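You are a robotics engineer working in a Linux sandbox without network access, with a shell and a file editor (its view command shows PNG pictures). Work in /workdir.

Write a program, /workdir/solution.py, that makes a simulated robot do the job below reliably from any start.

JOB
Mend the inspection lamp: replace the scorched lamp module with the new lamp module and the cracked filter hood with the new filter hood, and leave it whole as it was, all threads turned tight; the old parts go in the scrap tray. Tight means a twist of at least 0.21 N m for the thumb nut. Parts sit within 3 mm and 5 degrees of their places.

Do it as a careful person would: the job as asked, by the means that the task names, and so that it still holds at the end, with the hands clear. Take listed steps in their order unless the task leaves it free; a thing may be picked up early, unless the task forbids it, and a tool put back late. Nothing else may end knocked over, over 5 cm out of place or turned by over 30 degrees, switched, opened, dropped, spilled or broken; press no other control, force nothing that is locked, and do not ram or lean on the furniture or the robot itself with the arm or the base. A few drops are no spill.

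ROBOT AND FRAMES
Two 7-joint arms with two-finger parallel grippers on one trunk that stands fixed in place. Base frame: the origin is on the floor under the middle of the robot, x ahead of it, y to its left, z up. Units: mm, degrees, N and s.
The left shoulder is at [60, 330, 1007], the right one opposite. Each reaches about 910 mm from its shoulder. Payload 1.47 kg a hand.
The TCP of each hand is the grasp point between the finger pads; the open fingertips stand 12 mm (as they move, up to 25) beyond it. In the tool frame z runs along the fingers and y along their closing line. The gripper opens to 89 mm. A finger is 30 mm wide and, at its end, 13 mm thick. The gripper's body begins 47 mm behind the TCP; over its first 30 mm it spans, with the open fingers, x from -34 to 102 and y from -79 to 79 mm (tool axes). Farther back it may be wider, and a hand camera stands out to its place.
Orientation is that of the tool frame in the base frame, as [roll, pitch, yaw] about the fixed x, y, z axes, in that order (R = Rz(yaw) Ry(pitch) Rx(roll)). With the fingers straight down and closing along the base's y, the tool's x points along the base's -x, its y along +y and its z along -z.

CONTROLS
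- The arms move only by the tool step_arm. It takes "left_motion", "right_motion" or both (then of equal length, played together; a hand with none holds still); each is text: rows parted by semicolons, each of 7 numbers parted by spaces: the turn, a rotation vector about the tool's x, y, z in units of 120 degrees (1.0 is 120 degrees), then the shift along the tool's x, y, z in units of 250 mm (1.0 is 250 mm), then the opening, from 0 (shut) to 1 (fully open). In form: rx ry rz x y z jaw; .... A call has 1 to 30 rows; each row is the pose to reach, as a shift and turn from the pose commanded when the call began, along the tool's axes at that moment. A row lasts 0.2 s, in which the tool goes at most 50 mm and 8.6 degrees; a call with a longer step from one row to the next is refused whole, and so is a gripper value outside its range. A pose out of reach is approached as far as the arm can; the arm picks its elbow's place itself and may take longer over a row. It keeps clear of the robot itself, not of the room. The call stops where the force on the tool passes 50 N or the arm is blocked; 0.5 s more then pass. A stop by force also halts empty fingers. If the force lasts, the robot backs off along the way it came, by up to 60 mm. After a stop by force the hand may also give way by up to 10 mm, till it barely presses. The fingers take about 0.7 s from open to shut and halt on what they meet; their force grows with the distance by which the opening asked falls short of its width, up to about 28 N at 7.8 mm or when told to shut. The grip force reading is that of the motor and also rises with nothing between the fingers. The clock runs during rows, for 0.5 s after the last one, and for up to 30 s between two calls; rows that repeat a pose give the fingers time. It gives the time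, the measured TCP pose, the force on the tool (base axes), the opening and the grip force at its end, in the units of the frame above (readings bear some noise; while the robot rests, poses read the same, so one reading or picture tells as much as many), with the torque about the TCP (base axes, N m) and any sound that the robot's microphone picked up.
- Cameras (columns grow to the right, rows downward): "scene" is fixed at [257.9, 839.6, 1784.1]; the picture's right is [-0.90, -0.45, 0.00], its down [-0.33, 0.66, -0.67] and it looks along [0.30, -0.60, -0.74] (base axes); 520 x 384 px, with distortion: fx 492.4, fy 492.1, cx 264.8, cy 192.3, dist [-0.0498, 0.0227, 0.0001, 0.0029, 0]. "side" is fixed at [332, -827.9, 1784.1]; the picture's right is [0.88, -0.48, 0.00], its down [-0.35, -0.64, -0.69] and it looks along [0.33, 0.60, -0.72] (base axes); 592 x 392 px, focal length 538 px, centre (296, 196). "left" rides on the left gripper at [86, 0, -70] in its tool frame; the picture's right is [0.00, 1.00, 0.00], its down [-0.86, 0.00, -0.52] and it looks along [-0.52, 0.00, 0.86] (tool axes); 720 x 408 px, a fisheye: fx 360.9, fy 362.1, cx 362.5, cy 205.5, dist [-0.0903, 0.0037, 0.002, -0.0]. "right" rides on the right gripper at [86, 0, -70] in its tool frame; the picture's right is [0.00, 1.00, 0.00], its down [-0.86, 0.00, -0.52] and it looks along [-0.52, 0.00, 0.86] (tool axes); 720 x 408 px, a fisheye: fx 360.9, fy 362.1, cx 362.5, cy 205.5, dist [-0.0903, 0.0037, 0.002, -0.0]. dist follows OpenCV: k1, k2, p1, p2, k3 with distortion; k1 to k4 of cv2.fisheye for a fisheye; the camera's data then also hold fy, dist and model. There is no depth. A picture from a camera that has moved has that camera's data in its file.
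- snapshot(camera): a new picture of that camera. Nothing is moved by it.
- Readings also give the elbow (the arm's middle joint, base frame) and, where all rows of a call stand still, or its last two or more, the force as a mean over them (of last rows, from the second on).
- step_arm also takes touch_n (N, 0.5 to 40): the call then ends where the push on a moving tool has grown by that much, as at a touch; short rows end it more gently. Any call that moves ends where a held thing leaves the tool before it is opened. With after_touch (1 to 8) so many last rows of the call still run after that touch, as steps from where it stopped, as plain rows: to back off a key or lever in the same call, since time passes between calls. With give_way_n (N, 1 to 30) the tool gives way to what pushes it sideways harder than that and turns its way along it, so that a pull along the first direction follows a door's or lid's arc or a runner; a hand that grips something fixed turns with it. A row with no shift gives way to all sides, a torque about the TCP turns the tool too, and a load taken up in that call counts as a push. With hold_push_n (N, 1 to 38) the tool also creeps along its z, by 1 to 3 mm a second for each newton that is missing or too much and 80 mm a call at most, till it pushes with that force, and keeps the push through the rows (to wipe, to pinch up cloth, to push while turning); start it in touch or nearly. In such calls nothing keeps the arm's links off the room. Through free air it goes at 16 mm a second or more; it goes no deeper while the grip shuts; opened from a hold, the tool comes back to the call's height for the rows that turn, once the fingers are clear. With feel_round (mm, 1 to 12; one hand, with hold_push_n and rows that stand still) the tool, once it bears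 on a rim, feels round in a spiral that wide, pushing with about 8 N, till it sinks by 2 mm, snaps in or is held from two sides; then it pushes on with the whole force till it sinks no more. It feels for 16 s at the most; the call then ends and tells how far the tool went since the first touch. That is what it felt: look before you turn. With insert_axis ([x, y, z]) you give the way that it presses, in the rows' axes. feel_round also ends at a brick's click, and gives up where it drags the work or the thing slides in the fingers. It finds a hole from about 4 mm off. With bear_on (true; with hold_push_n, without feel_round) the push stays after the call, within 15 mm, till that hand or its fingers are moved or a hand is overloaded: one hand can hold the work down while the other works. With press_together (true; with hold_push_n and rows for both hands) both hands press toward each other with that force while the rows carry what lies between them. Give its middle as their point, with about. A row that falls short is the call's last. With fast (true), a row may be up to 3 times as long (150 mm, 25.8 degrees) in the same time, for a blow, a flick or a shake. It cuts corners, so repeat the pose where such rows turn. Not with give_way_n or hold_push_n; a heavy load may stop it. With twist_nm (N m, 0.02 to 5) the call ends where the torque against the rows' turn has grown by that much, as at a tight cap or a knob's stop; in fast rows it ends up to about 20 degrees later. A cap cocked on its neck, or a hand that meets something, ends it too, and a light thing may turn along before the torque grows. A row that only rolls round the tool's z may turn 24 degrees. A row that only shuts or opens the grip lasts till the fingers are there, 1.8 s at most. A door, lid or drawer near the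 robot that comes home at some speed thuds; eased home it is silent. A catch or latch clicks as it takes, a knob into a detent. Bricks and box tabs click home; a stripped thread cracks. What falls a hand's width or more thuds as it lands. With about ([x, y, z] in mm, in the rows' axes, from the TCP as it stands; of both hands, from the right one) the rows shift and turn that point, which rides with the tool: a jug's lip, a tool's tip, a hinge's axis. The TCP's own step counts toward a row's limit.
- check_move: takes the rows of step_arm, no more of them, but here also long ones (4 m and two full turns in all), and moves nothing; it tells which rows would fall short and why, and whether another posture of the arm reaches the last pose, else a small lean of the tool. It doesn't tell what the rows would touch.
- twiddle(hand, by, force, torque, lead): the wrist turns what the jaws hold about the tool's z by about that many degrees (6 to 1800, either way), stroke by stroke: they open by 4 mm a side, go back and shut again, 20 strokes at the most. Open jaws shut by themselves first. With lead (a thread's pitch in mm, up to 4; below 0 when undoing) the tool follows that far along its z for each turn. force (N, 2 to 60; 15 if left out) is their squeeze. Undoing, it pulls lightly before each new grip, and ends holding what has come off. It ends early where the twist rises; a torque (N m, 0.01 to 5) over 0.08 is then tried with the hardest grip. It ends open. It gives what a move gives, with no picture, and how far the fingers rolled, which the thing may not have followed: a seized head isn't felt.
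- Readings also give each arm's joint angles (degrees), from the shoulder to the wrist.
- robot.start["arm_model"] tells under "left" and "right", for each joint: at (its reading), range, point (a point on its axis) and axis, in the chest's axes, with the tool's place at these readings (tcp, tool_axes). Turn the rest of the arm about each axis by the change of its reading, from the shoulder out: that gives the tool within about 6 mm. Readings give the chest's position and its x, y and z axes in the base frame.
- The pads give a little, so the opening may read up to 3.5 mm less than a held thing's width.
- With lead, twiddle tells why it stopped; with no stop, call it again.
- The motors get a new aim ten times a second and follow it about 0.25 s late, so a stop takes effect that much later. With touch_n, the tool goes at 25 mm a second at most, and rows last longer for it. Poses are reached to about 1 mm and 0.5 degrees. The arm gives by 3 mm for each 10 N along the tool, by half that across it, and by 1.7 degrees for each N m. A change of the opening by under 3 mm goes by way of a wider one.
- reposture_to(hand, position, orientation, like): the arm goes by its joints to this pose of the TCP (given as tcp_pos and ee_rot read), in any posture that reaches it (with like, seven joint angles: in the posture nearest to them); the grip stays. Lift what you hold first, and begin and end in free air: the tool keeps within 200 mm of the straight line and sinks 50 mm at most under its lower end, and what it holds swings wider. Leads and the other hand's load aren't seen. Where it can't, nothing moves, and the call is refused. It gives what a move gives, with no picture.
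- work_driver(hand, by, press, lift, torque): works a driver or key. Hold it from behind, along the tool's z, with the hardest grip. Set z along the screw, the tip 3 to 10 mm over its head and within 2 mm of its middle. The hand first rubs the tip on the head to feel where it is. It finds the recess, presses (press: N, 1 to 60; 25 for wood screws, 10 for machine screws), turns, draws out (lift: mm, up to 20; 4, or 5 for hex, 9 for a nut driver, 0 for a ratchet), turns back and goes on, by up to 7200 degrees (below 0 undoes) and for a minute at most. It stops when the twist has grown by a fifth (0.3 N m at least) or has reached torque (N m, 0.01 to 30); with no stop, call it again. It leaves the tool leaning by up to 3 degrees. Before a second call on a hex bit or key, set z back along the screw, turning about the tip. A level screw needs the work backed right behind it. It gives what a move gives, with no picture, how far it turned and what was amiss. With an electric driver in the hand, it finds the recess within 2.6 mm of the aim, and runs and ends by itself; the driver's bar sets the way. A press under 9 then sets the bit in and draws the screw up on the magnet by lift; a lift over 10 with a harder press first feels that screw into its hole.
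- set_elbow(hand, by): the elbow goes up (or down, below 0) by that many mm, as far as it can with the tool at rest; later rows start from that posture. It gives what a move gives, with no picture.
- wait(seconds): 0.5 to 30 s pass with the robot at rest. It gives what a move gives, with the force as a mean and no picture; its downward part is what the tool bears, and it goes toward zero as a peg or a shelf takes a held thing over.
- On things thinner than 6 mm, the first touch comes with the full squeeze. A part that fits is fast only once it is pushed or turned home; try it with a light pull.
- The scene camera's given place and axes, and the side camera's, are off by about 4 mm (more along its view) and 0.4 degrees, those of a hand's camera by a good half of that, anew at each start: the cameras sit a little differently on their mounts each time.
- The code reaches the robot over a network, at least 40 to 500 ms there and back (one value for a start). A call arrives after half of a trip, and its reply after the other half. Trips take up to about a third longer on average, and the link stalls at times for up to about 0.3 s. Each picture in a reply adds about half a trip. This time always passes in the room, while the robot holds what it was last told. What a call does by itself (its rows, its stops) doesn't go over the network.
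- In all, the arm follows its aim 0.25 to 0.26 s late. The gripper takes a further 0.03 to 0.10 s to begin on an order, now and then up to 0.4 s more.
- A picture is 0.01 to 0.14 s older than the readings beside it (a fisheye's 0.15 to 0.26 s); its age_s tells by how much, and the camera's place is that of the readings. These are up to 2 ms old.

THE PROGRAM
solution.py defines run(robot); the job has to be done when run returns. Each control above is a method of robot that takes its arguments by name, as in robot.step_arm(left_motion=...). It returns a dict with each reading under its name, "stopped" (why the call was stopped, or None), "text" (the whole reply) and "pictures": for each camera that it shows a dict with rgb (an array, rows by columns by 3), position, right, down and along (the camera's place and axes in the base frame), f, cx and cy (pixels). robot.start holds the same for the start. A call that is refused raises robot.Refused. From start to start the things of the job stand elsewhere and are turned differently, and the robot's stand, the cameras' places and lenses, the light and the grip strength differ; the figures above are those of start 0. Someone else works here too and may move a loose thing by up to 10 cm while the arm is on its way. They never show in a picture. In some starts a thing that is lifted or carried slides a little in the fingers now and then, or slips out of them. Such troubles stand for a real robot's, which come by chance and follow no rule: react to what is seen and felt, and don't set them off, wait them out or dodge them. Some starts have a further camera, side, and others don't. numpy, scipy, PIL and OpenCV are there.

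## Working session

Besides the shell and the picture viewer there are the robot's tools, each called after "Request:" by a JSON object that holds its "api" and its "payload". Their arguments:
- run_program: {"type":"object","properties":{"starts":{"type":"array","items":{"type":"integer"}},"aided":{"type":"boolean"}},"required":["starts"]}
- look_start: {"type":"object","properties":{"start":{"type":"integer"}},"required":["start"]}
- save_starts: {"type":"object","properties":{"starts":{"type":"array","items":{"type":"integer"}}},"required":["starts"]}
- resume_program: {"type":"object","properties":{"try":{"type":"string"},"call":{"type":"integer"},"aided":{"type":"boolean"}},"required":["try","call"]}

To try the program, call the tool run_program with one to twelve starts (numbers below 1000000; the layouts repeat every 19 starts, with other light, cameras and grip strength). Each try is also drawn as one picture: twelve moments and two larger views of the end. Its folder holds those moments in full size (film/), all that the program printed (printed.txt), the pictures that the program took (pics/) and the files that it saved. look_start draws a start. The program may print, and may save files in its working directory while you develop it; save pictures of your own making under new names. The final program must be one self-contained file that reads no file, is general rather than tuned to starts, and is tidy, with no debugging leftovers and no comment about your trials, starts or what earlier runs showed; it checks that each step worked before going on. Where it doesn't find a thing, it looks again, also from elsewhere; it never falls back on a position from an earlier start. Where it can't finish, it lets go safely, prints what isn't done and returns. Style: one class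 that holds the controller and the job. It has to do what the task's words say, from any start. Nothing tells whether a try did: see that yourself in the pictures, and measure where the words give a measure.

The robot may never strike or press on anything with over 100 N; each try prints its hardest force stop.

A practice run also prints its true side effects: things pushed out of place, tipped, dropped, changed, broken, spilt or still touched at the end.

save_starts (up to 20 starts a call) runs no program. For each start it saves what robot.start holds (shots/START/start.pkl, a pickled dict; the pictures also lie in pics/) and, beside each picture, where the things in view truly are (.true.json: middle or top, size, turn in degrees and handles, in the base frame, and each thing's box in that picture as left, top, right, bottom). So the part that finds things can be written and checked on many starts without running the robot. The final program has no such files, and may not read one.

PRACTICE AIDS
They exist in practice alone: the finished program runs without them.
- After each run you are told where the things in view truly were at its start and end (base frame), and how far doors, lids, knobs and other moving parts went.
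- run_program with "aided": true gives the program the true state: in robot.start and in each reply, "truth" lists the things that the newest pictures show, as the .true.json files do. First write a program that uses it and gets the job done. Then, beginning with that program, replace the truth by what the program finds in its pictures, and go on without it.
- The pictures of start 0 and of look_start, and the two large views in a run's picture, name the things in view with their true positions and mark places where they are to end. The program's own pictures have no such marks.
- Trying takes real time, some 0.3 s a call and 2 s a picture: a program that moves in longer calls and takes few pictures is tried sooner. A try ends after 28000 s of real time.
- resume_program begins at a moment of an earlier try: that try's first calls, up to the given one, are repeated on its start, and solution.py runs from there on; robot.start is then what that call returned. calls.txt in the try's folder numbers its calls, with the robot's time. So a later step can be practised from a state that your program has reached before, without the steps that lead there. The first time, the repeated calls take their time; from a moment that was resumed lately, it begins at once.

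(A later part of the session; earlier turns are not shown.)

```bash
cd /workdir && sed -n 280,500p src/e_robot.py
```

```text
        for (first, pose), (second, other) in combinations(sights, 2):
            if (first is second or norm((pose - other)[:3, 3]) > 14
                    or any(norm((pose - known.pose)[:3, 3]) < 14 for known in matches)):
                continue
            found = fit([first, second], part.edges, pose, freedom, reach=8)
            flat = self.laid_level(part, found.pose)
            if (found.share > part.least + 0.1 and found.doubt < 2.5 and self.may_lie_at(part, flat)
                    and abs(flat[2, 3] - found.pose[2, 3]) < 6 and tilt(found.pose) < 4):
                matches.append(fit([first, second], part.edges, flat, np.multiply(freedom, (1, 1, 0, 0, 0, 1)), 6))
        if not matches:
            return False
        best = min(matches, key=lambda f: -f.share if part.pose is None else apart(f.pose, part.pose))
        self.put_down(part, best.pose)
        return True

    def identify_tipped(self, views, hood):
        """Find a hood in any attitude, by its window or else by its grey body beside the lamp."""
        masked = [SimpleNamespace(**{**vars(view), "clear": view.clear.copy()}) for view in views]
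        for view in masked:
            hide(view, apply(self.lamp.pose, body_points(self.lamp) * 1.05))
        rolls = [frame(rotation=turn(x=roll)) @ frame(-16 * UP) for roll in range(0, 360, 20)]
        for guesses in (guess_tipped(views, "violet", 0.6, 142), guess_tipped(masked, "grey", 0.0, 218)):
            guesses = [pose for pose in guesses if -10 < pose[2, 3] - self.table < 130
                       and apart(pose, hood.pose) < 400 and self.may_lie_at(hood, moved(pose, -16 * UP))]
            fits = [fit_tipped(sorted(views, key=lambda view: apart(view.camera, guess))[:6], hood.outline,
                               [guess @ roll for roll in rolls], (8, 8, 8, 15, 6, 6))
                    for guess in sorted(guesses, key=partial(apart, hood.pose))[:6]]
            fits = [found for found in fits if found.share > 0.55 and self.may_lie_at(hood, found.pose)]
            if fits:
                hood.pose, hood.tipped = max(fits, key=lambda f: f.share).pose, True
                return True
        return False

    def examine(self, part, middle):
        """Look at a spot from three sides; true if the round part lies there, whichever way up."""
        hand = self.nearest_hand(frame(middle))
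        views = [self.look_at(hand, middle, tool_axes(self.yaw_at(hand, middle, wrist)), (0, 0, 75))
                 for wrist in (30, 150, 270)]
        fits = []
        for rest in part.rests:
            yaws, swing = (range(0, 360, 30), 15) if rest % 180 else ([0], 0)
            starts = [frame(middle, turn(z=yaw) @ turn(y=rest)) @ frame(-part.size[2] / 2 * UP) for yaw in yaws]
            fits.append(fit_tipped(views, part.outline, starts, (5, 5, 5, swing, swing / 10, 0)))
        found = max(fits, key=lambda f: f.share)
        if found.share < 0.58:
            return False
        part.tipped = tilt(found.pose) > 20
        part.pose = found.pose if part.tipped else self.laid_level(part, found.pose)
        return True

    def identify_fallen(self, views, part):
        """Find a round part in any attitude: examine the nearest small patches of its colour."""
        spots = []
        points = [point for tint in part.tints for point in small_patches(views, *tint)]
        for point in sorted(points, key=lambda point: apart(frame(point), part.pose)):
            if (-5 < point[2] - self.table < 100 and point[0] < self.bench_depth + 70
                    and self.may_lie_at(part, frame(point - 12 * UP)) and all(norm(point - p) > 20 for p in spots)):
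                spots.append(point)
        return any(self.examine(part, spot) for spot in spots[:3])

    def search(self, part):
        """Look for a part where it was last seen, then all over the table."""
        last = (self.lamp if part.pose is None else part).pose
        hand, (x, y) = self.nearest_hand(last), last[:2, 3]
        rounds = [(hand, [(x, y - 60), (x, y + 60)]), (hand, [(x + 70, y + 150), (x + 70, y - 150)])]
        x, y = self.lamp.pose[:2, 3]
        for ahead, hand in product((0, -150, 110), (hand, OTHER[hand])):
            rounds.append((hand, [(x + ahead, y + SIDES[hand] * aside) for aside in (0, 130, 260)]))
        may_be_tipped, part.tipped, seen = "outline" in part.kind and part.pose is not None, False, []
        for hand, spots in rounds:
            views = self.survey(hand, spots)
            seen += views
            if part is not self.lamp and not self.track(views, self.lamp):
                self.identify(views, self.lamp)
            if self.identify(views, part):
                if part.kind is NUT:    # from afar, it looks alike either way up
                    self.examine(part, apply(part.pose, part.size[2] / 2 * UP))
                return
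            if may_be_tipped and (self.identify_fallen(views, part) if part.round else
                                  len(seen) > 2 and self.identify_tipped(seen, part)):
                return
        raise RuntimeError(f"the {part.name} is nowhere to be seen")

    def find_lamp(self):
        """Find the lamp in the first pictures, or else by looking about with both hands."""
        views = [make_view(picture) for picture in self.robot.start["pictures"].values()]
        for ahead, inward_by in product((360, 460, 260), (170, 40)):
            pose = locate_lamp(views)
            if pose is not None:
                return self.put_down(self.lamp, pose)
            views = views[:4]
            for hand, side in SIDES.items():
                self.move(hand, frame(self.shoulder[hand] + (ahead, -side * inward_by, 90), tool_axes(0)))
                views.append(self.look(hand))
        raise RuntimeError("the lamp is nowhere to be seen")

    def feel_height(self, hand, point):
        """The height at which the shut fingertips touch the top that is at about this point."""
        self.grip(hand, 0.0)
        tool = frame(point + fingertip(0) * UP, self.aim[hand][:3, :3])
        self.move(hand, moved(tool, 20 * UP), step=5, touch_n=5)
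        if self.move(hand, moved(tool, -16 * UP), step=2, touch_n=4):
            return None
        self.shift(hand, 3 * UP)
        self.shift(hand, -6 * UP, step=0.6, touch_n=4)
        return self.tool(hand)[2, 3] - fingertip(0)

    def calibrate(self, hand):
        """Survey this hand's side, and measure its camera's mount and the lamp by eye and touch."""
        self.mount[hand] = np.eye(4)
        x, y = self.lamp.pose[:2, 3]
        views = self.survey(hand, [(x, y + SIDES[hand] * aside) for aside in (230, 80)])
        self.put_down(self.lamp, fit(views, self.lamp.edges, self.lamp.pose, (15, 15, 15, 0, 0, 4), reach=14).pose)
        nut = min(self.nuts, key=lambda nut: norm(nut.pose[:2, 3] - self.shoulder[hand][:2]))
        top = apply(nut.pose, nut.size[2] * UP)
        views += [self.look_at(hand, top, tool_axes(self.yaw_at(hand, top, wrist)), (0, 0, 75))
                  for wrist in (30, 120, 210, 300)]
        found = fit(views, self.lamp.edges, self.lamp.pose, (9, 9, 9, 0, 0, 3), 7, (2, 2, 0, 0.25, 0.25, 0.25))
        self.put_down(self.lamp, found.pose)
        top = apply(nut.pose, nut.size[2] * UP)
        height = self.feel_height(hand, top) if found.share > 0.5 else None
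        self.rise(hand)
        if height is None:
            return None
        found = fit(views, self.lamp.edges, moved(found.pose, (height - top[2]) * UP), (3, 3, 0, 0, 0, 1), 7,
                    (2, 2, 4, 0.25, 0.25, 0.25))
        self.mount[hand] = found.mount
        self.put_down(self.lamp, found.pose)
        for view in views:
            view.camera = view.camera @ found.mount
        return views[:2]

    def map_table(self, views):
        """Note where the table is bare but for the new parts; far behind the lamp, tall things may stand."""
        self.map_corner = self.lamp.pose[:3, 3] - MAP_CELL * (MAP_SIZE // 2) * np.array([1, 1, 0])
        self.bench_depth = self.lamp.pose[0, 3] + 130
        cells = MAP_CELL * np.arange(MAP_SIZE)
        points = self.map_corner + box_points(cells, cells, [0])
        self.bare = np.any([sample(bare_table(view), project(view, points).reshape(MAP_SIZE, MAP_SIZE, 2))
                            for view in views], axis=0).astype(np.uint8)
        for part in (self.new_hood, self.new_module):
            self.bare[self.map_cells(apply(part.pose, self.footprint(part, 20)))] = 1

    def map_cells(self, points):
        return tuple(np.clip(np.round((points - self.map_corner)[:, :2] / MAP_CELL), 0, MAP_SIZE - 1).astype(int).T)

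    # ------------------------------------------------------------ planning

    def obstacles(self, ignoring):
        """The known things as upright prisms: x, y, yaw, half length, half width, rounding, top."""
        things = [(self.lamp.pose, *self.lamp.size[:2], 0, HOUSING_TOP)]
        things += [(self.lamp.pose @ frame([x, 0, 0]), 0, 0, 8, STUD_TOP) for x in STUD_PLACES]
        length, width, height = self.tray.size
        for side in (-1, 1):
            things.append((self.tray.pose @ frame([side * (length / 2 - 3.5), 0, 0]), 7, width, 0, height))
            things.append((self.tray.pose @ frame([0, side * (width / 2 - 3.5), 0]), length, 7, 0, height))
        if ignoring.tipped:
            things.append((self.lamp.pose, 2000, 2000, 0, 0))
        for part in self.parts:
            if part is not ignoring and part.pose is not None:
                length, width, height = part.size
                things.append((part.pose, *((0, 0, width / 2) if part.round else (length, width, 0)), height))
        return np.array([(*pose[:2, 3], np.radians(heading(pose[:, 0])), length / 2, width / 2, rounding,
                          pose[2, 3] + height) for pose, length, width, rounding, height in things])

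    @staticmethod
    def clearances(points, obstacles):
        """The least distance from the points to each obstacle."""
        x, y, yaw, half_length, half_width, rounding, top = obstacles.T[:, :, None]
        dx, dy = points[:, 0] - x, points[:, 1] - y
        along = np.maximum(np.abs(dx * np.cos(yaw) + dy * np.sin(yaw)) - half_length, 0)
        across = np.maximum(np.abs(dy * np.cos(yaw) - dx * np.sin(yaw)) - half_width, 0)
        return np.hypot(np.maximum(np.hypot(along, across) - rounding, 0), np.maximum(points[:, 2] - top, 0)).min(axis=1)

    def best_place(self, hand, part, hold, places):
        """Of these poses of the part and their like-looking turns, the easiest for the hand, with its cost."""
        obstacles, points = self.obstacles(part), hand_points(span(part, hold))
        turns = [upright((0, 0, 0), yaw) for yaw in range(0, 360, 15 if part.round else 180)]
        best = np.inf, None
        for rank, place in enumerate(places):
            for pose in (place @ turned for turned in turns):
                tool = pose @ hold
                stretch = self.stretch(hand, tool)
                if stretch > WORK_REACH or tilt(tool @ frame(rotation=FINGERS_DOWN)) > 45:
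                    continue
                wrist = nearest_angle(SIDES[hand] * (heading(-tool[:, 0]) - self.yaw_at(hand, tool[:3, 3], 0)), 160)
                cost = 0.2 * rank + max(0, stretch - 600) / 10 + abs(wrist - 60) / 30 + 6 * (not 10 < wrist < 330)
                if cost < best[0]:
                    outside = apply(tool, points)
                    room = self.clearances(outside, obstacles)
                    cost += np.maximum(15 - room, 0).sum() if room.min() > 1.5 else np.inf
                    cost += 0.1 * max(0, outside[:, 0].max() - self.bench_depth)
                    best = min(best, (cost, pose), key=lambda option: option[0])
        return best

    def plan(self, part, pose, places, grasps):
        """The hand, turned pose and hold that best take the part from the pose (to one of the places, if given)."""
        best_cost, best = np.inf, None
        for (lean, side_lean, *where), hand in product(grasps, SIDES):
            cost = 0.7 * abs(lean) + 1.5 * abs(side_lean)
            if cost < best_cost:
                hold = grasp(part, lean, side_lean, *where)
                to_take, turned = self.best_place(hand, part, hold, [pose])
                cost += to_take
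            if cost < best_cost and places is not None:
                cost += self.best_place(hand, part, hold, places)[0]
            if cost < best_cost:
                best_cost, best = cost, (hand, turned, hold)
        return best

    def has_room(self, part, pose, margin):
        return self.clearances(apply(pose, body_points(part)), self.obstacles(part)).min() > margin

    @staticmethod
    def footprint(part, margin):
        """Points that cover the part's underside and a margin around it."""
        length, width = np.divide(part.size[:2], 2) + margin
        points = box_points(np.arange(-length, length, 3), np.arange(-width, width, 3), [0])
        return points[norm(points, axis=1) < width] if part.round else points

    def table_places(self, part, near, onward=None, count=20):
```

```bash
cd /workdir && sed -n 500,692p src/e_robot.py
```

```text
    def table_places(self, part, near, onward=None, count=20):
        """Free places on the table, the nearest first; behind the lamp only if there are no others.

        A plain grasp can take the part from them, and to the `onward` places if there are any.
        """
        footprint, places = self.footprint(part, 28), []
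        plain = [g for g in part.grasps if g[1] == 0 and (g[0] == 0 or not part.round)]
        for rows in (np.arange(-260, 41, 20), np.arange(60, 141, 20)):
            spots = self.lamp.pose[:3, 3] + box_points(rows, np.arange(-440, 441, 20), [0])
            for spot, yaw in product(sorted(spots, key=lambda spot: norm(spot[:2] - near[:2, 3])),
                                     [0] if part.round else range(-90, 90, 15)):
                pose = upright(spot, yaw)
                if (self.bare[self.map_cells(apply(pose, footprint))].mean() > 0.995 and self.has_room(part, pose, 28)
                        and not self.over(self.tray, pose) and self.plan(part, pose, onward, plain)
                        and (not part.hand or self.best_place(part.hand, part, part.hold, [pose])[1] is not None)):
                    places.append(pose)
                    if len(places) == count:
                        return places
            if places:
                break
        return places

    def tray_places(self, part):
        """Places in the tray that leave room for the other old part."""
        spots = product((0, -30, 30, -60, 60, -90, 90), (-39, 39, 0)) if part.round else ((0, -16), (0, 16))
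        places = [self.tray.pose @ frame([x, y, TRAY_FLOOR]) for x, y in spots]
        return [pose for pose in places if self.has_room(part, pose, 8)]

    # ------------------------------------------------------------ picking and placing

    def gripping(self, hand, width):
        return -6 < self.reading[f"{hand}_width"] - width < 2.5

    def take_hold(self, hand, part, hold):
        """Note that the shut fingers have the part, centred between them and turned as in `hold`."""
        in_hand = inv(hold)
        in_hand[[0, 2], 3] = (inv(self.tool(hand)) @ part.pose)[[0, 2], 3]
        part.hand, part.hold = hand, inv(in_hand)

    def let_go(self, part):
        """Open the fingers and go up; the part is taken to stay where the hand had it."""
        hand = part.hand
        part.pose, part.hand = self.held_pose(part), None
        self.grip(hand, span(part, part.hold) + 2 * GAP)
        self.rise(hand)

    def sits_well(self, part):
        """See how the held part sits in the fingers; true if deep enough to be fitted."""
        view, expected = self.look(part.hand, masked=False), self.held_pose(part)
        play = np.add(part.play, (0, 0, 0, 30 * np.abs(part.hold[1:3, 1]).min(), 0, 0))    # askew, it may square up
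        found = max((fit([view], edge_model(part), moved(expected, -slide * UP), play, reach=3)
                     for slide in (0, 3, 6, 9, 12)), key=lambda f: f.count)
        if found.share < part.least:
            return False
        part.hold = inv(found.pose) @ self.tool(part.hand)
        overlap = part.size[2] - apply(part.hold, hand_points(part.size[1]))[:, 2].min()
        return self.gripping(part.hand, span(part, part.hold)) and overlap > 5

    def close_on(self, hand, part, hold):
        """Come down over a part, following it by eye, and shut the fingers on it."""
        self.opening[hand] = span(part, hold) + 2 * GAP
        out = -(part.pose @ hold)[:3, 2] if part.tipped else UP
        self.travel(hand, moved(part.pose @ hold, 40 * out))
        for height in (30.0, 0.0, None):
            before = part.pose
            if not self.track([self.look(hand)], part) or apart(before, part.pose) > (8 if height else 3):
                break
            if height is None:
                self.move(hand, part.pose @ hold, step=2)
                self.grip(hand, 0.0)
                if self.gripping(hand, span(part, hold)):
                    return True
                self.grip(hand, span(part, hold) + 2 * GAP)
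            elif not self.move(hand, moved(part.pose @ hold, height * out), step=10 if height else 3, touch_n=5):
                break
        print(f"the {part.name} is not where it was")
        self.search(part)
        return False

    def lift(self, part):
        """Draw the gripped part up, unless it sticks."""
        hand = part.hand
        if not self.shift(hand, 24 * UP, step=2.5, touch_n=part.pull):
            print(f"the {part.name} does not come free")
            self.move(hand, part.pose @ part.hold, step=2, touch_n=5)
            self.let_go(part)
            return False
        part.seat = None
        self.rise(hand)
        self.sits_well(part)
        return True

    def pick(self, part, choice):
        """Pick a part up as planned."""
        if choice is None:
            print(f"no hand can take the {part.name} from where it seems to be")
            self.search(part)
            return False
        hand, part.pose, hold = choice
        if not self.close_on(hand, part, hold):
            return False
        self.take_hold(hand, part, hold)
        return self.lift(part)

    def hand_over(self, part):
        """Let the other hand take the held part by its top; a hood toward its other end."""
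        giver, taker, side = part.hand, OTHER[part.hand], SIDES[part.hand]
        along, tip_height = (0, part.size[2] / 2) if part.round else (part.hold[0, 3] + 74, 5.0)
        hold = upright((along, 0, 0), 180) @ grasp(part, 0, 0, tip_height)
        spot = (self.lamp.pose[0, 3] - 40, 0, self.table + 230)
        poses = [frame(spot, turn(z=yaw) @ turn(x=roll) @ turn(z=spin))
                 for yaw, roll, spin in product((0, 180), (-90, -45, 45, 90), (0, 90, 270) if part.round else [0])]
        pose = max(poses, key=lambda p: (p @ part.hold)[:3, 2] @ (0, -side, -1) + (p @ hold)[:3, 2] @ (0, side, -1))
        self.opening[taker] = FULL_OPENING
        self.shift(giver, 80 * UP, step=20)
        if not (self.move(giver, pose @ part.hold, step=20)
                and self.move(taker, self.held_pose(part) @ hold @ frame(-70 * UP))
                and self.move(taker, self.held_pose(part) @ hold, step=5, touch_n=5)):
            raise RuntimeError(f"the hands cannot pass the {part.name} over")
        self.grip(taker, 0.0)
        self.check_load(giver)
        if not self.gripping(taker, part.size[1]):
            raise RuntimeError(f"the {taker} hand does not get hold of the {part.name}")
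        part.pose = self.held_pose(part)
        self.take_hold(taker, part, hold)
        self.grip(giver, FULL_OPENING)
        self.move(giver, self.aim[giver] @ frame(-90 * UP), step=15)

    def set_upright(self, part):
        """Pick up a part that lies tipped, lay it on the table and see how it lies then."""
        near = part.pose
        if self.pick(part, self.plan(part, part.pose, None, part.rescues)):
            if not from_above(part.hold):
                self.hand_over(part)
            part.tipped = False
            self.lay_on_table(part, self.table_places(part, near))
            if part.round and not part.hand:
                self.search(part)

    def fetch(self, part, places):
        """Pick a part up so that it can go to one of the places; if no grasp does that, move it nearer."""
        if part.tipped:
            self.set_upright(part)
            return False
        choice, stops = self.plan(part, part.pose, places, part.grasps), None
        if choice is None and places:
            halfway = frame((part.pose + places[0])[:3, 3] / 2)
            stops = self.table_places(part, halfway, places) or self.table_places(part, halfway)
            choice = self.plan(part, part.pose, stops, part.grasps) or self.plan(part, part.pose, stops, part.rescues)
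        if self.pick(part, choice) and stops:
            self.lay_on_table(part, stops)
        return part.hand is not None

    def carry(self, part, places):
        """Carry the held part over the easiest of the places and give that place; None if that fails."""
        _, place = self.best_place(part.hand, part, part.hold, places)
        return place if place is not None and self.travel(part.hand, place @ part.hold) else None

    def lower(self, part, place, entry=0.0):
        """Lower the held part till it touches, and give how far over the place it is then.

        `entry` is the height at which it may first meet something.
        """
        hand = part.hand
        if self.move(hand, moved(place @ part.hold, (entry + 14) * UP), step=10, touch_n=6):
            self.sits_well(part)
            self.move(hand, moved(place @ part.hold, (entry + 4) * UP), step=4, touch_n=5)
            self.move(hand, moved(place @ part.hold, -4 * UP), step=1.2, touch_n=4)
        return self.held_pose(part)[2, 3] - place[2, 3]

    def release(self, part, place):
        """Let the part go and see that it has come to rest at the place."""
        hand = part.hand
        self.let_go(part)
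        part.pose = place
        if not (self.track([self.look(hand)], part, rise=0 if part.round else 2)
                and norm((part.pose - place)[:3, 3]) < 3):
            self.search(part)
        return apart(part.pose, place) < 3.5 and abs(part.pose[2, 3] - place[2, 3]) < 3

    def lay_on_table(self, part, places):
        """Lay the held part on one of these places, after a last look that it is bare."""
        while places:
            place = self.carry(part, places)
            if place is None:
                break
            self.sits_well(part)
            view = self.look(part.hand)
            pixels = project(view, apply(place, self.footprint(part, 22)))
            if (sample(view.clear, pixels) > sample(bare_table(view), pixels)).mean() < 0.02:
                if abs(self.lower(part, place)) < 4.5:
                    self.release(part, place)
                    return
```

```bash
cd /workdir && cat src/a_geometry.py src/b_pictures.py src/c_edges.py
```

```text
"""Mend the inspection lamp: new lamp module, new filter hood, old parts into the scrap tray.

Poses are 4 x 4 matrices in the base frame (mm, degrees). A part's origin is the middle of its
underside, with z up and x along its length.
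"""
from functools import partial
from itertools import combinations, product
from types import SimpleNamespace

import cv2
import numpy as np
from numpy.linalg import inv, norm
from scipy.spatial.transform import Rotation

UP = np.array([0.0, 0.0, 1.0])
FINGERS_DOWN = np.diag([-1.0, 1.0, -1.0])


# ---------------------------------------------------------------- geometry

def turn(x=0.0, y=0.0, z=0.0):
    """Rotation matrix of a rotation vector."""
    return Rotation.from_rotvec([x, y, z], degrees=True).as_matrix()


def frame(position=(0, 0, 0), rotation=np.eye(3)):
    pose = np.eye(4)
    pose[:3, :3], pose[:3, 3] = rotation, position
    return pose


def upright(position, yaw=0.0):
    return frame(position, turn(z=yaw))


def nudge(change):
    """Pose of a small change: three shifts and a rotation vector."""
    return frame(change[:3], turn(*change[3:6]))


def moved(pose, by):
    return frame(pose[:3, 3] + by, pose[:3, :3])


def apply(pose, points):
    return np.asarray(points) @ pose[:3, :3].T + pose[:3, 3]


def heading(vector):
    return np.degrees(np.arctan2(vector[1], vector[0]))


def nearest_angle(angle, to, period=360):
    return angle + period * np.round((to - angle) / period)


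def tool_axes(yaw, lean=0.0):
    """Fingers down; at yaw 0 the camera is on the robot's side, and a lean raises it."""
    return turn(z=yaw) @ FINGERS_DOWN @ turn(y=lean)


def yaw_and_lean(tool):
    """A tool pose's yaw, and the rotation vector of what is left."""
    _, _, z, w = Rotation.from_matrix(tool[:3, :3] @ FINGERS_DOWN).as_quat()
    yaw = np.degrees(2 * np.arctan2(z, w))
    return yaw, Rotation.from_matrix(tool_axes(yaw).T @ tool[:3, :3]).as_rotvec(degrees=True)


def apart(a, b):
    """Level distance between two poses."""
    return norm(a[:2, 3] - b[:2, 3])


def tilt(pose):
    return np.degrees(np.arccos(np.clip(pose[2, 2], -1, 1)))


def box_points(xs, ys, zs):
    return np.array(list(product(xs, ys, zs)), float)


def fingertip(opening):
    """How far the fingertips stand beyond the TCP."""
    return np.sqrt(55 ** 2 - (opening / 2 - 8) ** 2) - 29.5


# ---------------------------------------------------------------- pictures

def make_view(picture):
    """A picture with its camera model and the colour channels that the parts stand out in."""
    rgb = picture["rgb"].astype(np.float32)
    pale = (np.ptp(rgb, axis=2) < 0.25 * rgb.max(axis=2)) & (rgb.min(axis=2) > 70)
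    rgb /= np.median(rgb[pale], axis=0) if pale.sum() > 500 else 160.0
    r, g, b = cv2.split(cv2.GaussianBlur(rgb, (0, 0), 0.7))
    light = (r + g + b) / 3
    tints = {"brass": np.minimum(np.minimum(r, g) - b, 3 * g - 1.6 * r),
             "violet": np.minimum(b - g, 3 * (b - g) - 4 * (g - r)),
             "red": r - np.maximum(g, b),
             "brown": 2 * np.minimum(3 * (g - b), 2 * (r - g) - (g - b))}
    channels = {name: np.maximum(tint, 0) / (0.3 * light + 0.25) for name, tint in tints.items()}
    colour = np.ptp([r, g, b], axis=0)
    channels.update(light=2 * np.sqrt(light), dark=-2 * np.sqrt(light), grey=np.minimum(0.62 - light, light / 5 - colour))
    axes = np.column_stack([picture["right"], picture["down"], picture["along"]])
    fisheye = picture.get("model") == "fisheye"
    dist = picture.get("dist")
    return SimpleNamespace(
        rgb=cv2.merge([r, g, b]), channels=channels, fisheye=fisheye,
        camera=frame(picture["position"], Rotation.from_matrix(axes).as_matrix()),
        lens=np.array([[picture["f"], 0, picture["cx"]],
                       [0, picture.get("fy", picture["f"]), picture["cy"]], [0, 0, 1]], float),
        dist=np.zeros(5) if dist is None else np.array(dist, float),
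        clear=np.ones(light.shape, np.uint8))


def project(view, points, camera=None):
    """Pixels of base-frame points; those that are not before the camera land far outside."""
    local = apply(inv(view.camera if camera is None else camera), points)
    ahead = local[:, 2] > 0.2 * norm(local, axis=1)
    local[~ahead] = UP
    if view.fisheye:
        pixels = cv2.fisheye.distortPoints((local[:, :2] / local[:, 2:])[None], view.lens, view.dist)
    else:
        pixels = cv2.projectPoints(local, np.zeros(3), np.zeros(3), view.lens, view.dist)[0]
    return np.where(ahead[:, None], pixels.reshape(-1, 2), -1e4)


def rays(view, pixels):
    """Unit directions in the base frame that these pixels look along."""
    undistort = cv2.fisheye.undistortPoints if view.fisheye else cv2.undistortPoints
    flat = undistort(np.array(pixels, float).reshape(-1, 1, 2), view.lens, view.dist).reshape(-1, 2)
    along = np.column_stack([flat, np.ones(len(flat))]) @ view.camera[:3, :3].T
    return along / norm(along, axis=1, keepdims=True)


def on_level(view, pixels, height):
    """Where these pixels meet the level plane at that height."""
    along, eye = rays(view, pixels), view.camera[:3, 3]
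    return eye + along * ((height - eye[2]) / np.minimum(along[:, 2], -0.05))[:, None]


def meeting(eye_a, a, eye_b, b):
    """Where two rays come closest: the point, the gap left, and how far it is along each."""
    s, t = np.linalg.lstsq(np.column_stack([a, -b]), eye_b - eye_a, rcond=None)[0]
    return (t * (eye_a + s * a) + s * (eye_b + t * b)) / (s + t), norm(eye_a + s * a - eye_b - t * b), s, t


def sample(image, pixels):
    """Values of an image at an array of pixels; zero outside it."""
    pixels = np.asarray(pixels, np.float32)
    values = cv2.remap(image, np.atleast_2d(pixels[..., 0]), np.atleast_2d(pixels[..., 1]),
                       cv2.INTER_NEAREST if image.dtype == np.uint8 else cv2.INTER_LINEAR)
    return values.reshape(pixels.shape[:-1] + image.shape[2:])


def hide(view, points):
    """Mark the part of the picture that a convex body covers."""
    pixels = project(view, points)
    pixels = pixels[pixels[:, 0] > -5e3].astype(np.int32)
    if len(pixels) > 2:
        cv2.fillConvexPoly(view.clear, cv2.convexHull(pixels), 0)


def hide_hand(view, tool, opening):
    """Mark the fingers, their links and the dark corners outside the lens."""
    if view.fisheye:
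        rows, columns = np.indices(view.clear.shape)
        radius = np.hypot(columns - view.lens[0, 2], rows - view.lens[1, 2])
        view.clear[radius > 0.97 * view.lens[0, 0]] = 0
    half, end = opening / 2, fingertip(opening)
    across = np.linspace(-16, 16, 5)
    for side in (-1, 1):
        hide(view, apply(tool, box_points(across, side * np.array([half - 1, half + 16]),
                                          np.linspace(end - 40, end + 1.5, 5))))
        hide(view, apply(tool, box_points(across * 1.3, side * np.array([0.6 * half, half + 26]),
                                          np.linspace(-60, end - 38, 5))))


def blobs(view, channel, level):
    """Outlines (pixel arrays) of the patches of a colour; thin lines do not part them."""
    mask = (view.channels[channel] > level) & (view.clear > 0)
    mask = cv2.morphologyEx(mask.astype(np.uint8), cv2.MORPH_CLOSE, np.ones((7, 7), np.uint8))
    outlines = cv2.findContours(mask, cv2.RETR_EXTERNAL, cv2.CHAIN_APPROX_NONE)[0]
    return [outline[:, 0].astype(float) for outline in outlines if len(outline) >= 4]


def bare_table(view):
    """Mask of the pixels that are pale, grey and smooth."""
    light = cv2.GaussianBlur(view.rgb.mean(axis=2), (0, 0), 1.0)
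    steep = np.hypot(*np.gradient(light))
    bare = (np.ptp(view.rgb, axis=2) < 0.4 * light) & (light > 0.5) & (light < 1.35) & (steep < 0.03)
    return bare.astype(np.uint8) * view.clear


# ---------------------------------------------------------------- edge models
# An edge is (channel, rows of point, tangent, outward direction): the channel falls outward.
# The channel "either" stands for a step in brightness whichever way it goes.

def arc(centre, radius, middle=0.0, span=360.0):
    count = max(2, int(span / 360 * (16 + 2.5 * radius)))
    angles = np.radians(middle + span * ((np.arange(count) + 0.5) / count - 0.5))
    out = np.column_stack([np.cos(angles), np.sin(angles), np.zeros(count)])
    return np.hstack([centre + radius * out, np.cross(UP, out), out])


def inward(rows):
    return rows * np.repeat([1, 1, -1], 3)


def line(start, end, out, count):
    start, end = np.array(start, float), np.array(end, float)
    points = start + (np.arange(count)[:, None] + 0.5) / count * (end - start)
    return np.hstack([points, np.tile([*(end - start) / norm(end - start), *out], (count, 1))])


def slab(length, width, top, eye, corner, depth=0.0, taper=0.0):
    """Outline of a level plate, or of a box with tapering walls under it, without the corners."""
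    rows = []
    for (half, run, count), yaw in zip([(length / 2, width / 2, 14), (width / 2, length / 2, 24)] * 2,
                                       (0, 90, 180, 270)):
        out, along, _ = turn(z=yaw).T
        middle = half * out + top * UP
        if (eye - middle) @ (depth * out - taper * UP) > 0:
            middle -= taper * out + depth * UP
        rows.append(line(middle - (run - corner) * along, middle + (run - corner) * along, out, count))
    return np.vstack(rows)


def block(centre, half, eye):
    """Outline of a box from any side: the edges between the faces that are seen and those that are not."""
    rows = []
    for run, a, b in product(range(3), (-1, 1), (-1, 1)):
        along, first, second = np.roll(np.eye(3), -run, axis=0) * [[1], [a], [b]]
        middle = centre + half * (first + second)
        if ((eye - middle) @ first > 0) != ((eye - middle) @ second > 0):
            rows.append(line(middle - half * along, middle + half * along, first + second, int(half[run] / 3) + 1))
    return np.vstack(rows)


def barrel(foot, radius, height, eye, bottom=True, sides=True):
    """Outline of a cylinder along z as seen from the eye."""
    foot = np.array(foot, float)
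    facing = heading(eye - foot)
    half = np.degrees(np.arccos(min(1.0, radius / (norm((eye - foot)[:2]) + 1e-6))))
    near, far = (facing, 2 * half), (facing + 180, 360 - 2 * half)
    rows = [arc(foot + height * UP, radius, *(far if eye[2] > foot[2] + height else near))]
    if sides and half > 45:
        for side in (-1, 1):
            out = turn(z=facing + side * half)[:, 0]
            rows.append(line(foot + radius * out, foot + radius * out + height * UP, out, 6))
    if bottom and (half > 10 or eye[2] < foot[2]):
        rows.append(arc(foot, radius, *(near if eye[2] > foot[2] else far)))
    return np.vstack(rows)


def beside(rows, foot, radius, height, eye):
    """Those rows that are seen neither behind nor in front of a cylinder."""
    sight = (rows[:, :3] - eye) / norm(rows[:, :3] - eye, axis=1, keepdims=True)
    path = rows[:, :3] - foot + np.arange(-30, 30, 0.5)[:, None, None] * sight
    inside = (norm(path[..., :2], axis=2) < radius + 0.5) & (np.abs(path[..., 2] - height / 2) < height / 2 + 0.5)
    return rows[~inside.any(axis=0)]


def edge_steps(view, pose, edges, reach):
    """Look across each edge for the step that belongs to it, up to `reach` mm away.

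    Gives the points (in the part's frame), their normals and found places in the picture,
    and whether a step was found at all.
    """
    rows = np.vstack([r for _, r in edges])
    names = np.concatenate([[name] * len(r) for name, r in edges])
    at, along, out = (project(view, apply(pose, rows[:, :3] + d)) for d in (0, rows[:, 3:6], rows[:, 6:]))
    normal = (along - at)[:, ::-1] * [1, -1]
    normal /= norm(normal, axis=1, keepdims=True) + 1e-9
    normal *= np.where(np.sum(normal * (out - at), axis=1) < 0, -1, 1)[:, None]
    seen = np.all([sample(view.clear, at + k * normal) for k in (-2, 0, 2)], axis=0)
    rows, names, at, normal = rows[seen], names[seen], at[seen], normal[seen]
    if len(rows) < 8:
        return None
    limit = np.maximum(2.0, reach * view.lens[0, 0] / norm(apply(pose, rows[:, :3]) - view.camera[:3, 3], axis=1))
    offsets = np.arange(-np.ceil(limit.max()) - 2, np.ceil(limit.max()) + 2.1, 0.5)
    pixels = at[:, None] + offsets[:, None] * normal[:, None]
    fall = np.zeros((len(rows), len(offsets) - 4))
    for name in set(names):
        values = sample(view.channels["light" if name == "either" else name], pixels[names == name])
        drop = values[:, :-4] - values[:, 4:]
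        fall[names == name] = np.abs(drop) if name == "either" else drop
    clear = sample(view.clear, pixels)
    fall *= clear[:, :-4] * clear[:, 4:]
    offsets, each = offsets[2:-2], np.arange(len(rows))
    best = np.argmax((fall * np.exp(-0.5 * (offsets / limit[:, None]) ** 2))[:, 1:-1], axis=1) + 1
    for _ in range(2):
        best = np.clip(best + np.argmax([fall[each, best + k] for k in (-1, 0, 1)], axis=0) - 1, 1, len(offsets) - 2)
    before, peak, after = (fall[each, best + k] for k in (-1, 0, 1))
    offset = offsets[best] + 0.5 * np.clip((before - after) / (2 * (before - 2 * peak + after) - 1e-9), -1, 1)
    found = (peak > 0.06) & (np.abs(offset) <= limit)
    return rows[:, :3], normal, at + offset[:, None] * normal, found


def fit(views, model, pose, freedom, reach=4.0, mount_freedom=np.zeros(6)):
    """Fit a part's edge model to the views, and with `mount_freedom` the camera's mount too.

    `freedom` gives the spread of the pose's three shifts and three turns, in its own axes.
    Gives the pose, the share and number of edge points that agree with it, the doubt left
    about its place (mm) and the mount's correction.
    """
    spread = np.concatenate([freedom, mount_freedom]).astype(float)
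    free, change = np.flatnonzero(spread), np.zeros(12)
    edges = [model(apply(inv(pose), view.camera[:3, 3])) for view in views]

    def misses(change):
        part, mount = pose @ nudge(change), nudge(change[6:])
        return np.concatenate([np.sum((project(v, apply(part, points), v.camera @ mount) - places) * normal, axis=1)
                               for v, (points, normal, places, _) in steps])

    for distance in (reach, reach, reach / 2, 1.0, 0.6):
        steps = [(view, edge_steps(SimpleNamespace(**{**vars(view), "camera": view.camera @ nudge(change[6:])}),
                                   pose @ nudge(change), edge, distance)) for view, edge in zip(views, edges)]
        steps = [(view, step) for view, step in steps if step is not None]
        if not steps:
            return SimpleNamespace(pose=pose, share=0.0, count=0, doubt=np.inf, mount=np.eye(4))
        found = np.concatenate([step[3] for _, step in steps])
        miss = misses(change)
        slope = np.column_stack([(misses(change + 0.01 * np.eye(12)[k]) - miss) / 0.01 for k in free])
        update = np.zeros(len(free))
        for softness in np.geomspace(1 + distance, 0.5, 6):
            weight = found / (1 + ((miss + slope @ update) / softness) ** 2)
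            doubt = inv(slope.T @ (weight[:, None] * slope) + np.diag(spread[free] ** -2.0))
            update = -doubt @ (slope.T @ (weight * miss) + change[free] / spread[free] ** 2)
        change[free] += update
    agree = found & (np.abs(misses(change)) < 1.0)
    return SimpleNamespace(pose=pose @ nudge(change), share=agree.mean(), count=agree.sum(),
                           doubt=np.sqrt(doubt[0, 0] + doubt[1, 1]), mount=nudge(change[6:]))
```

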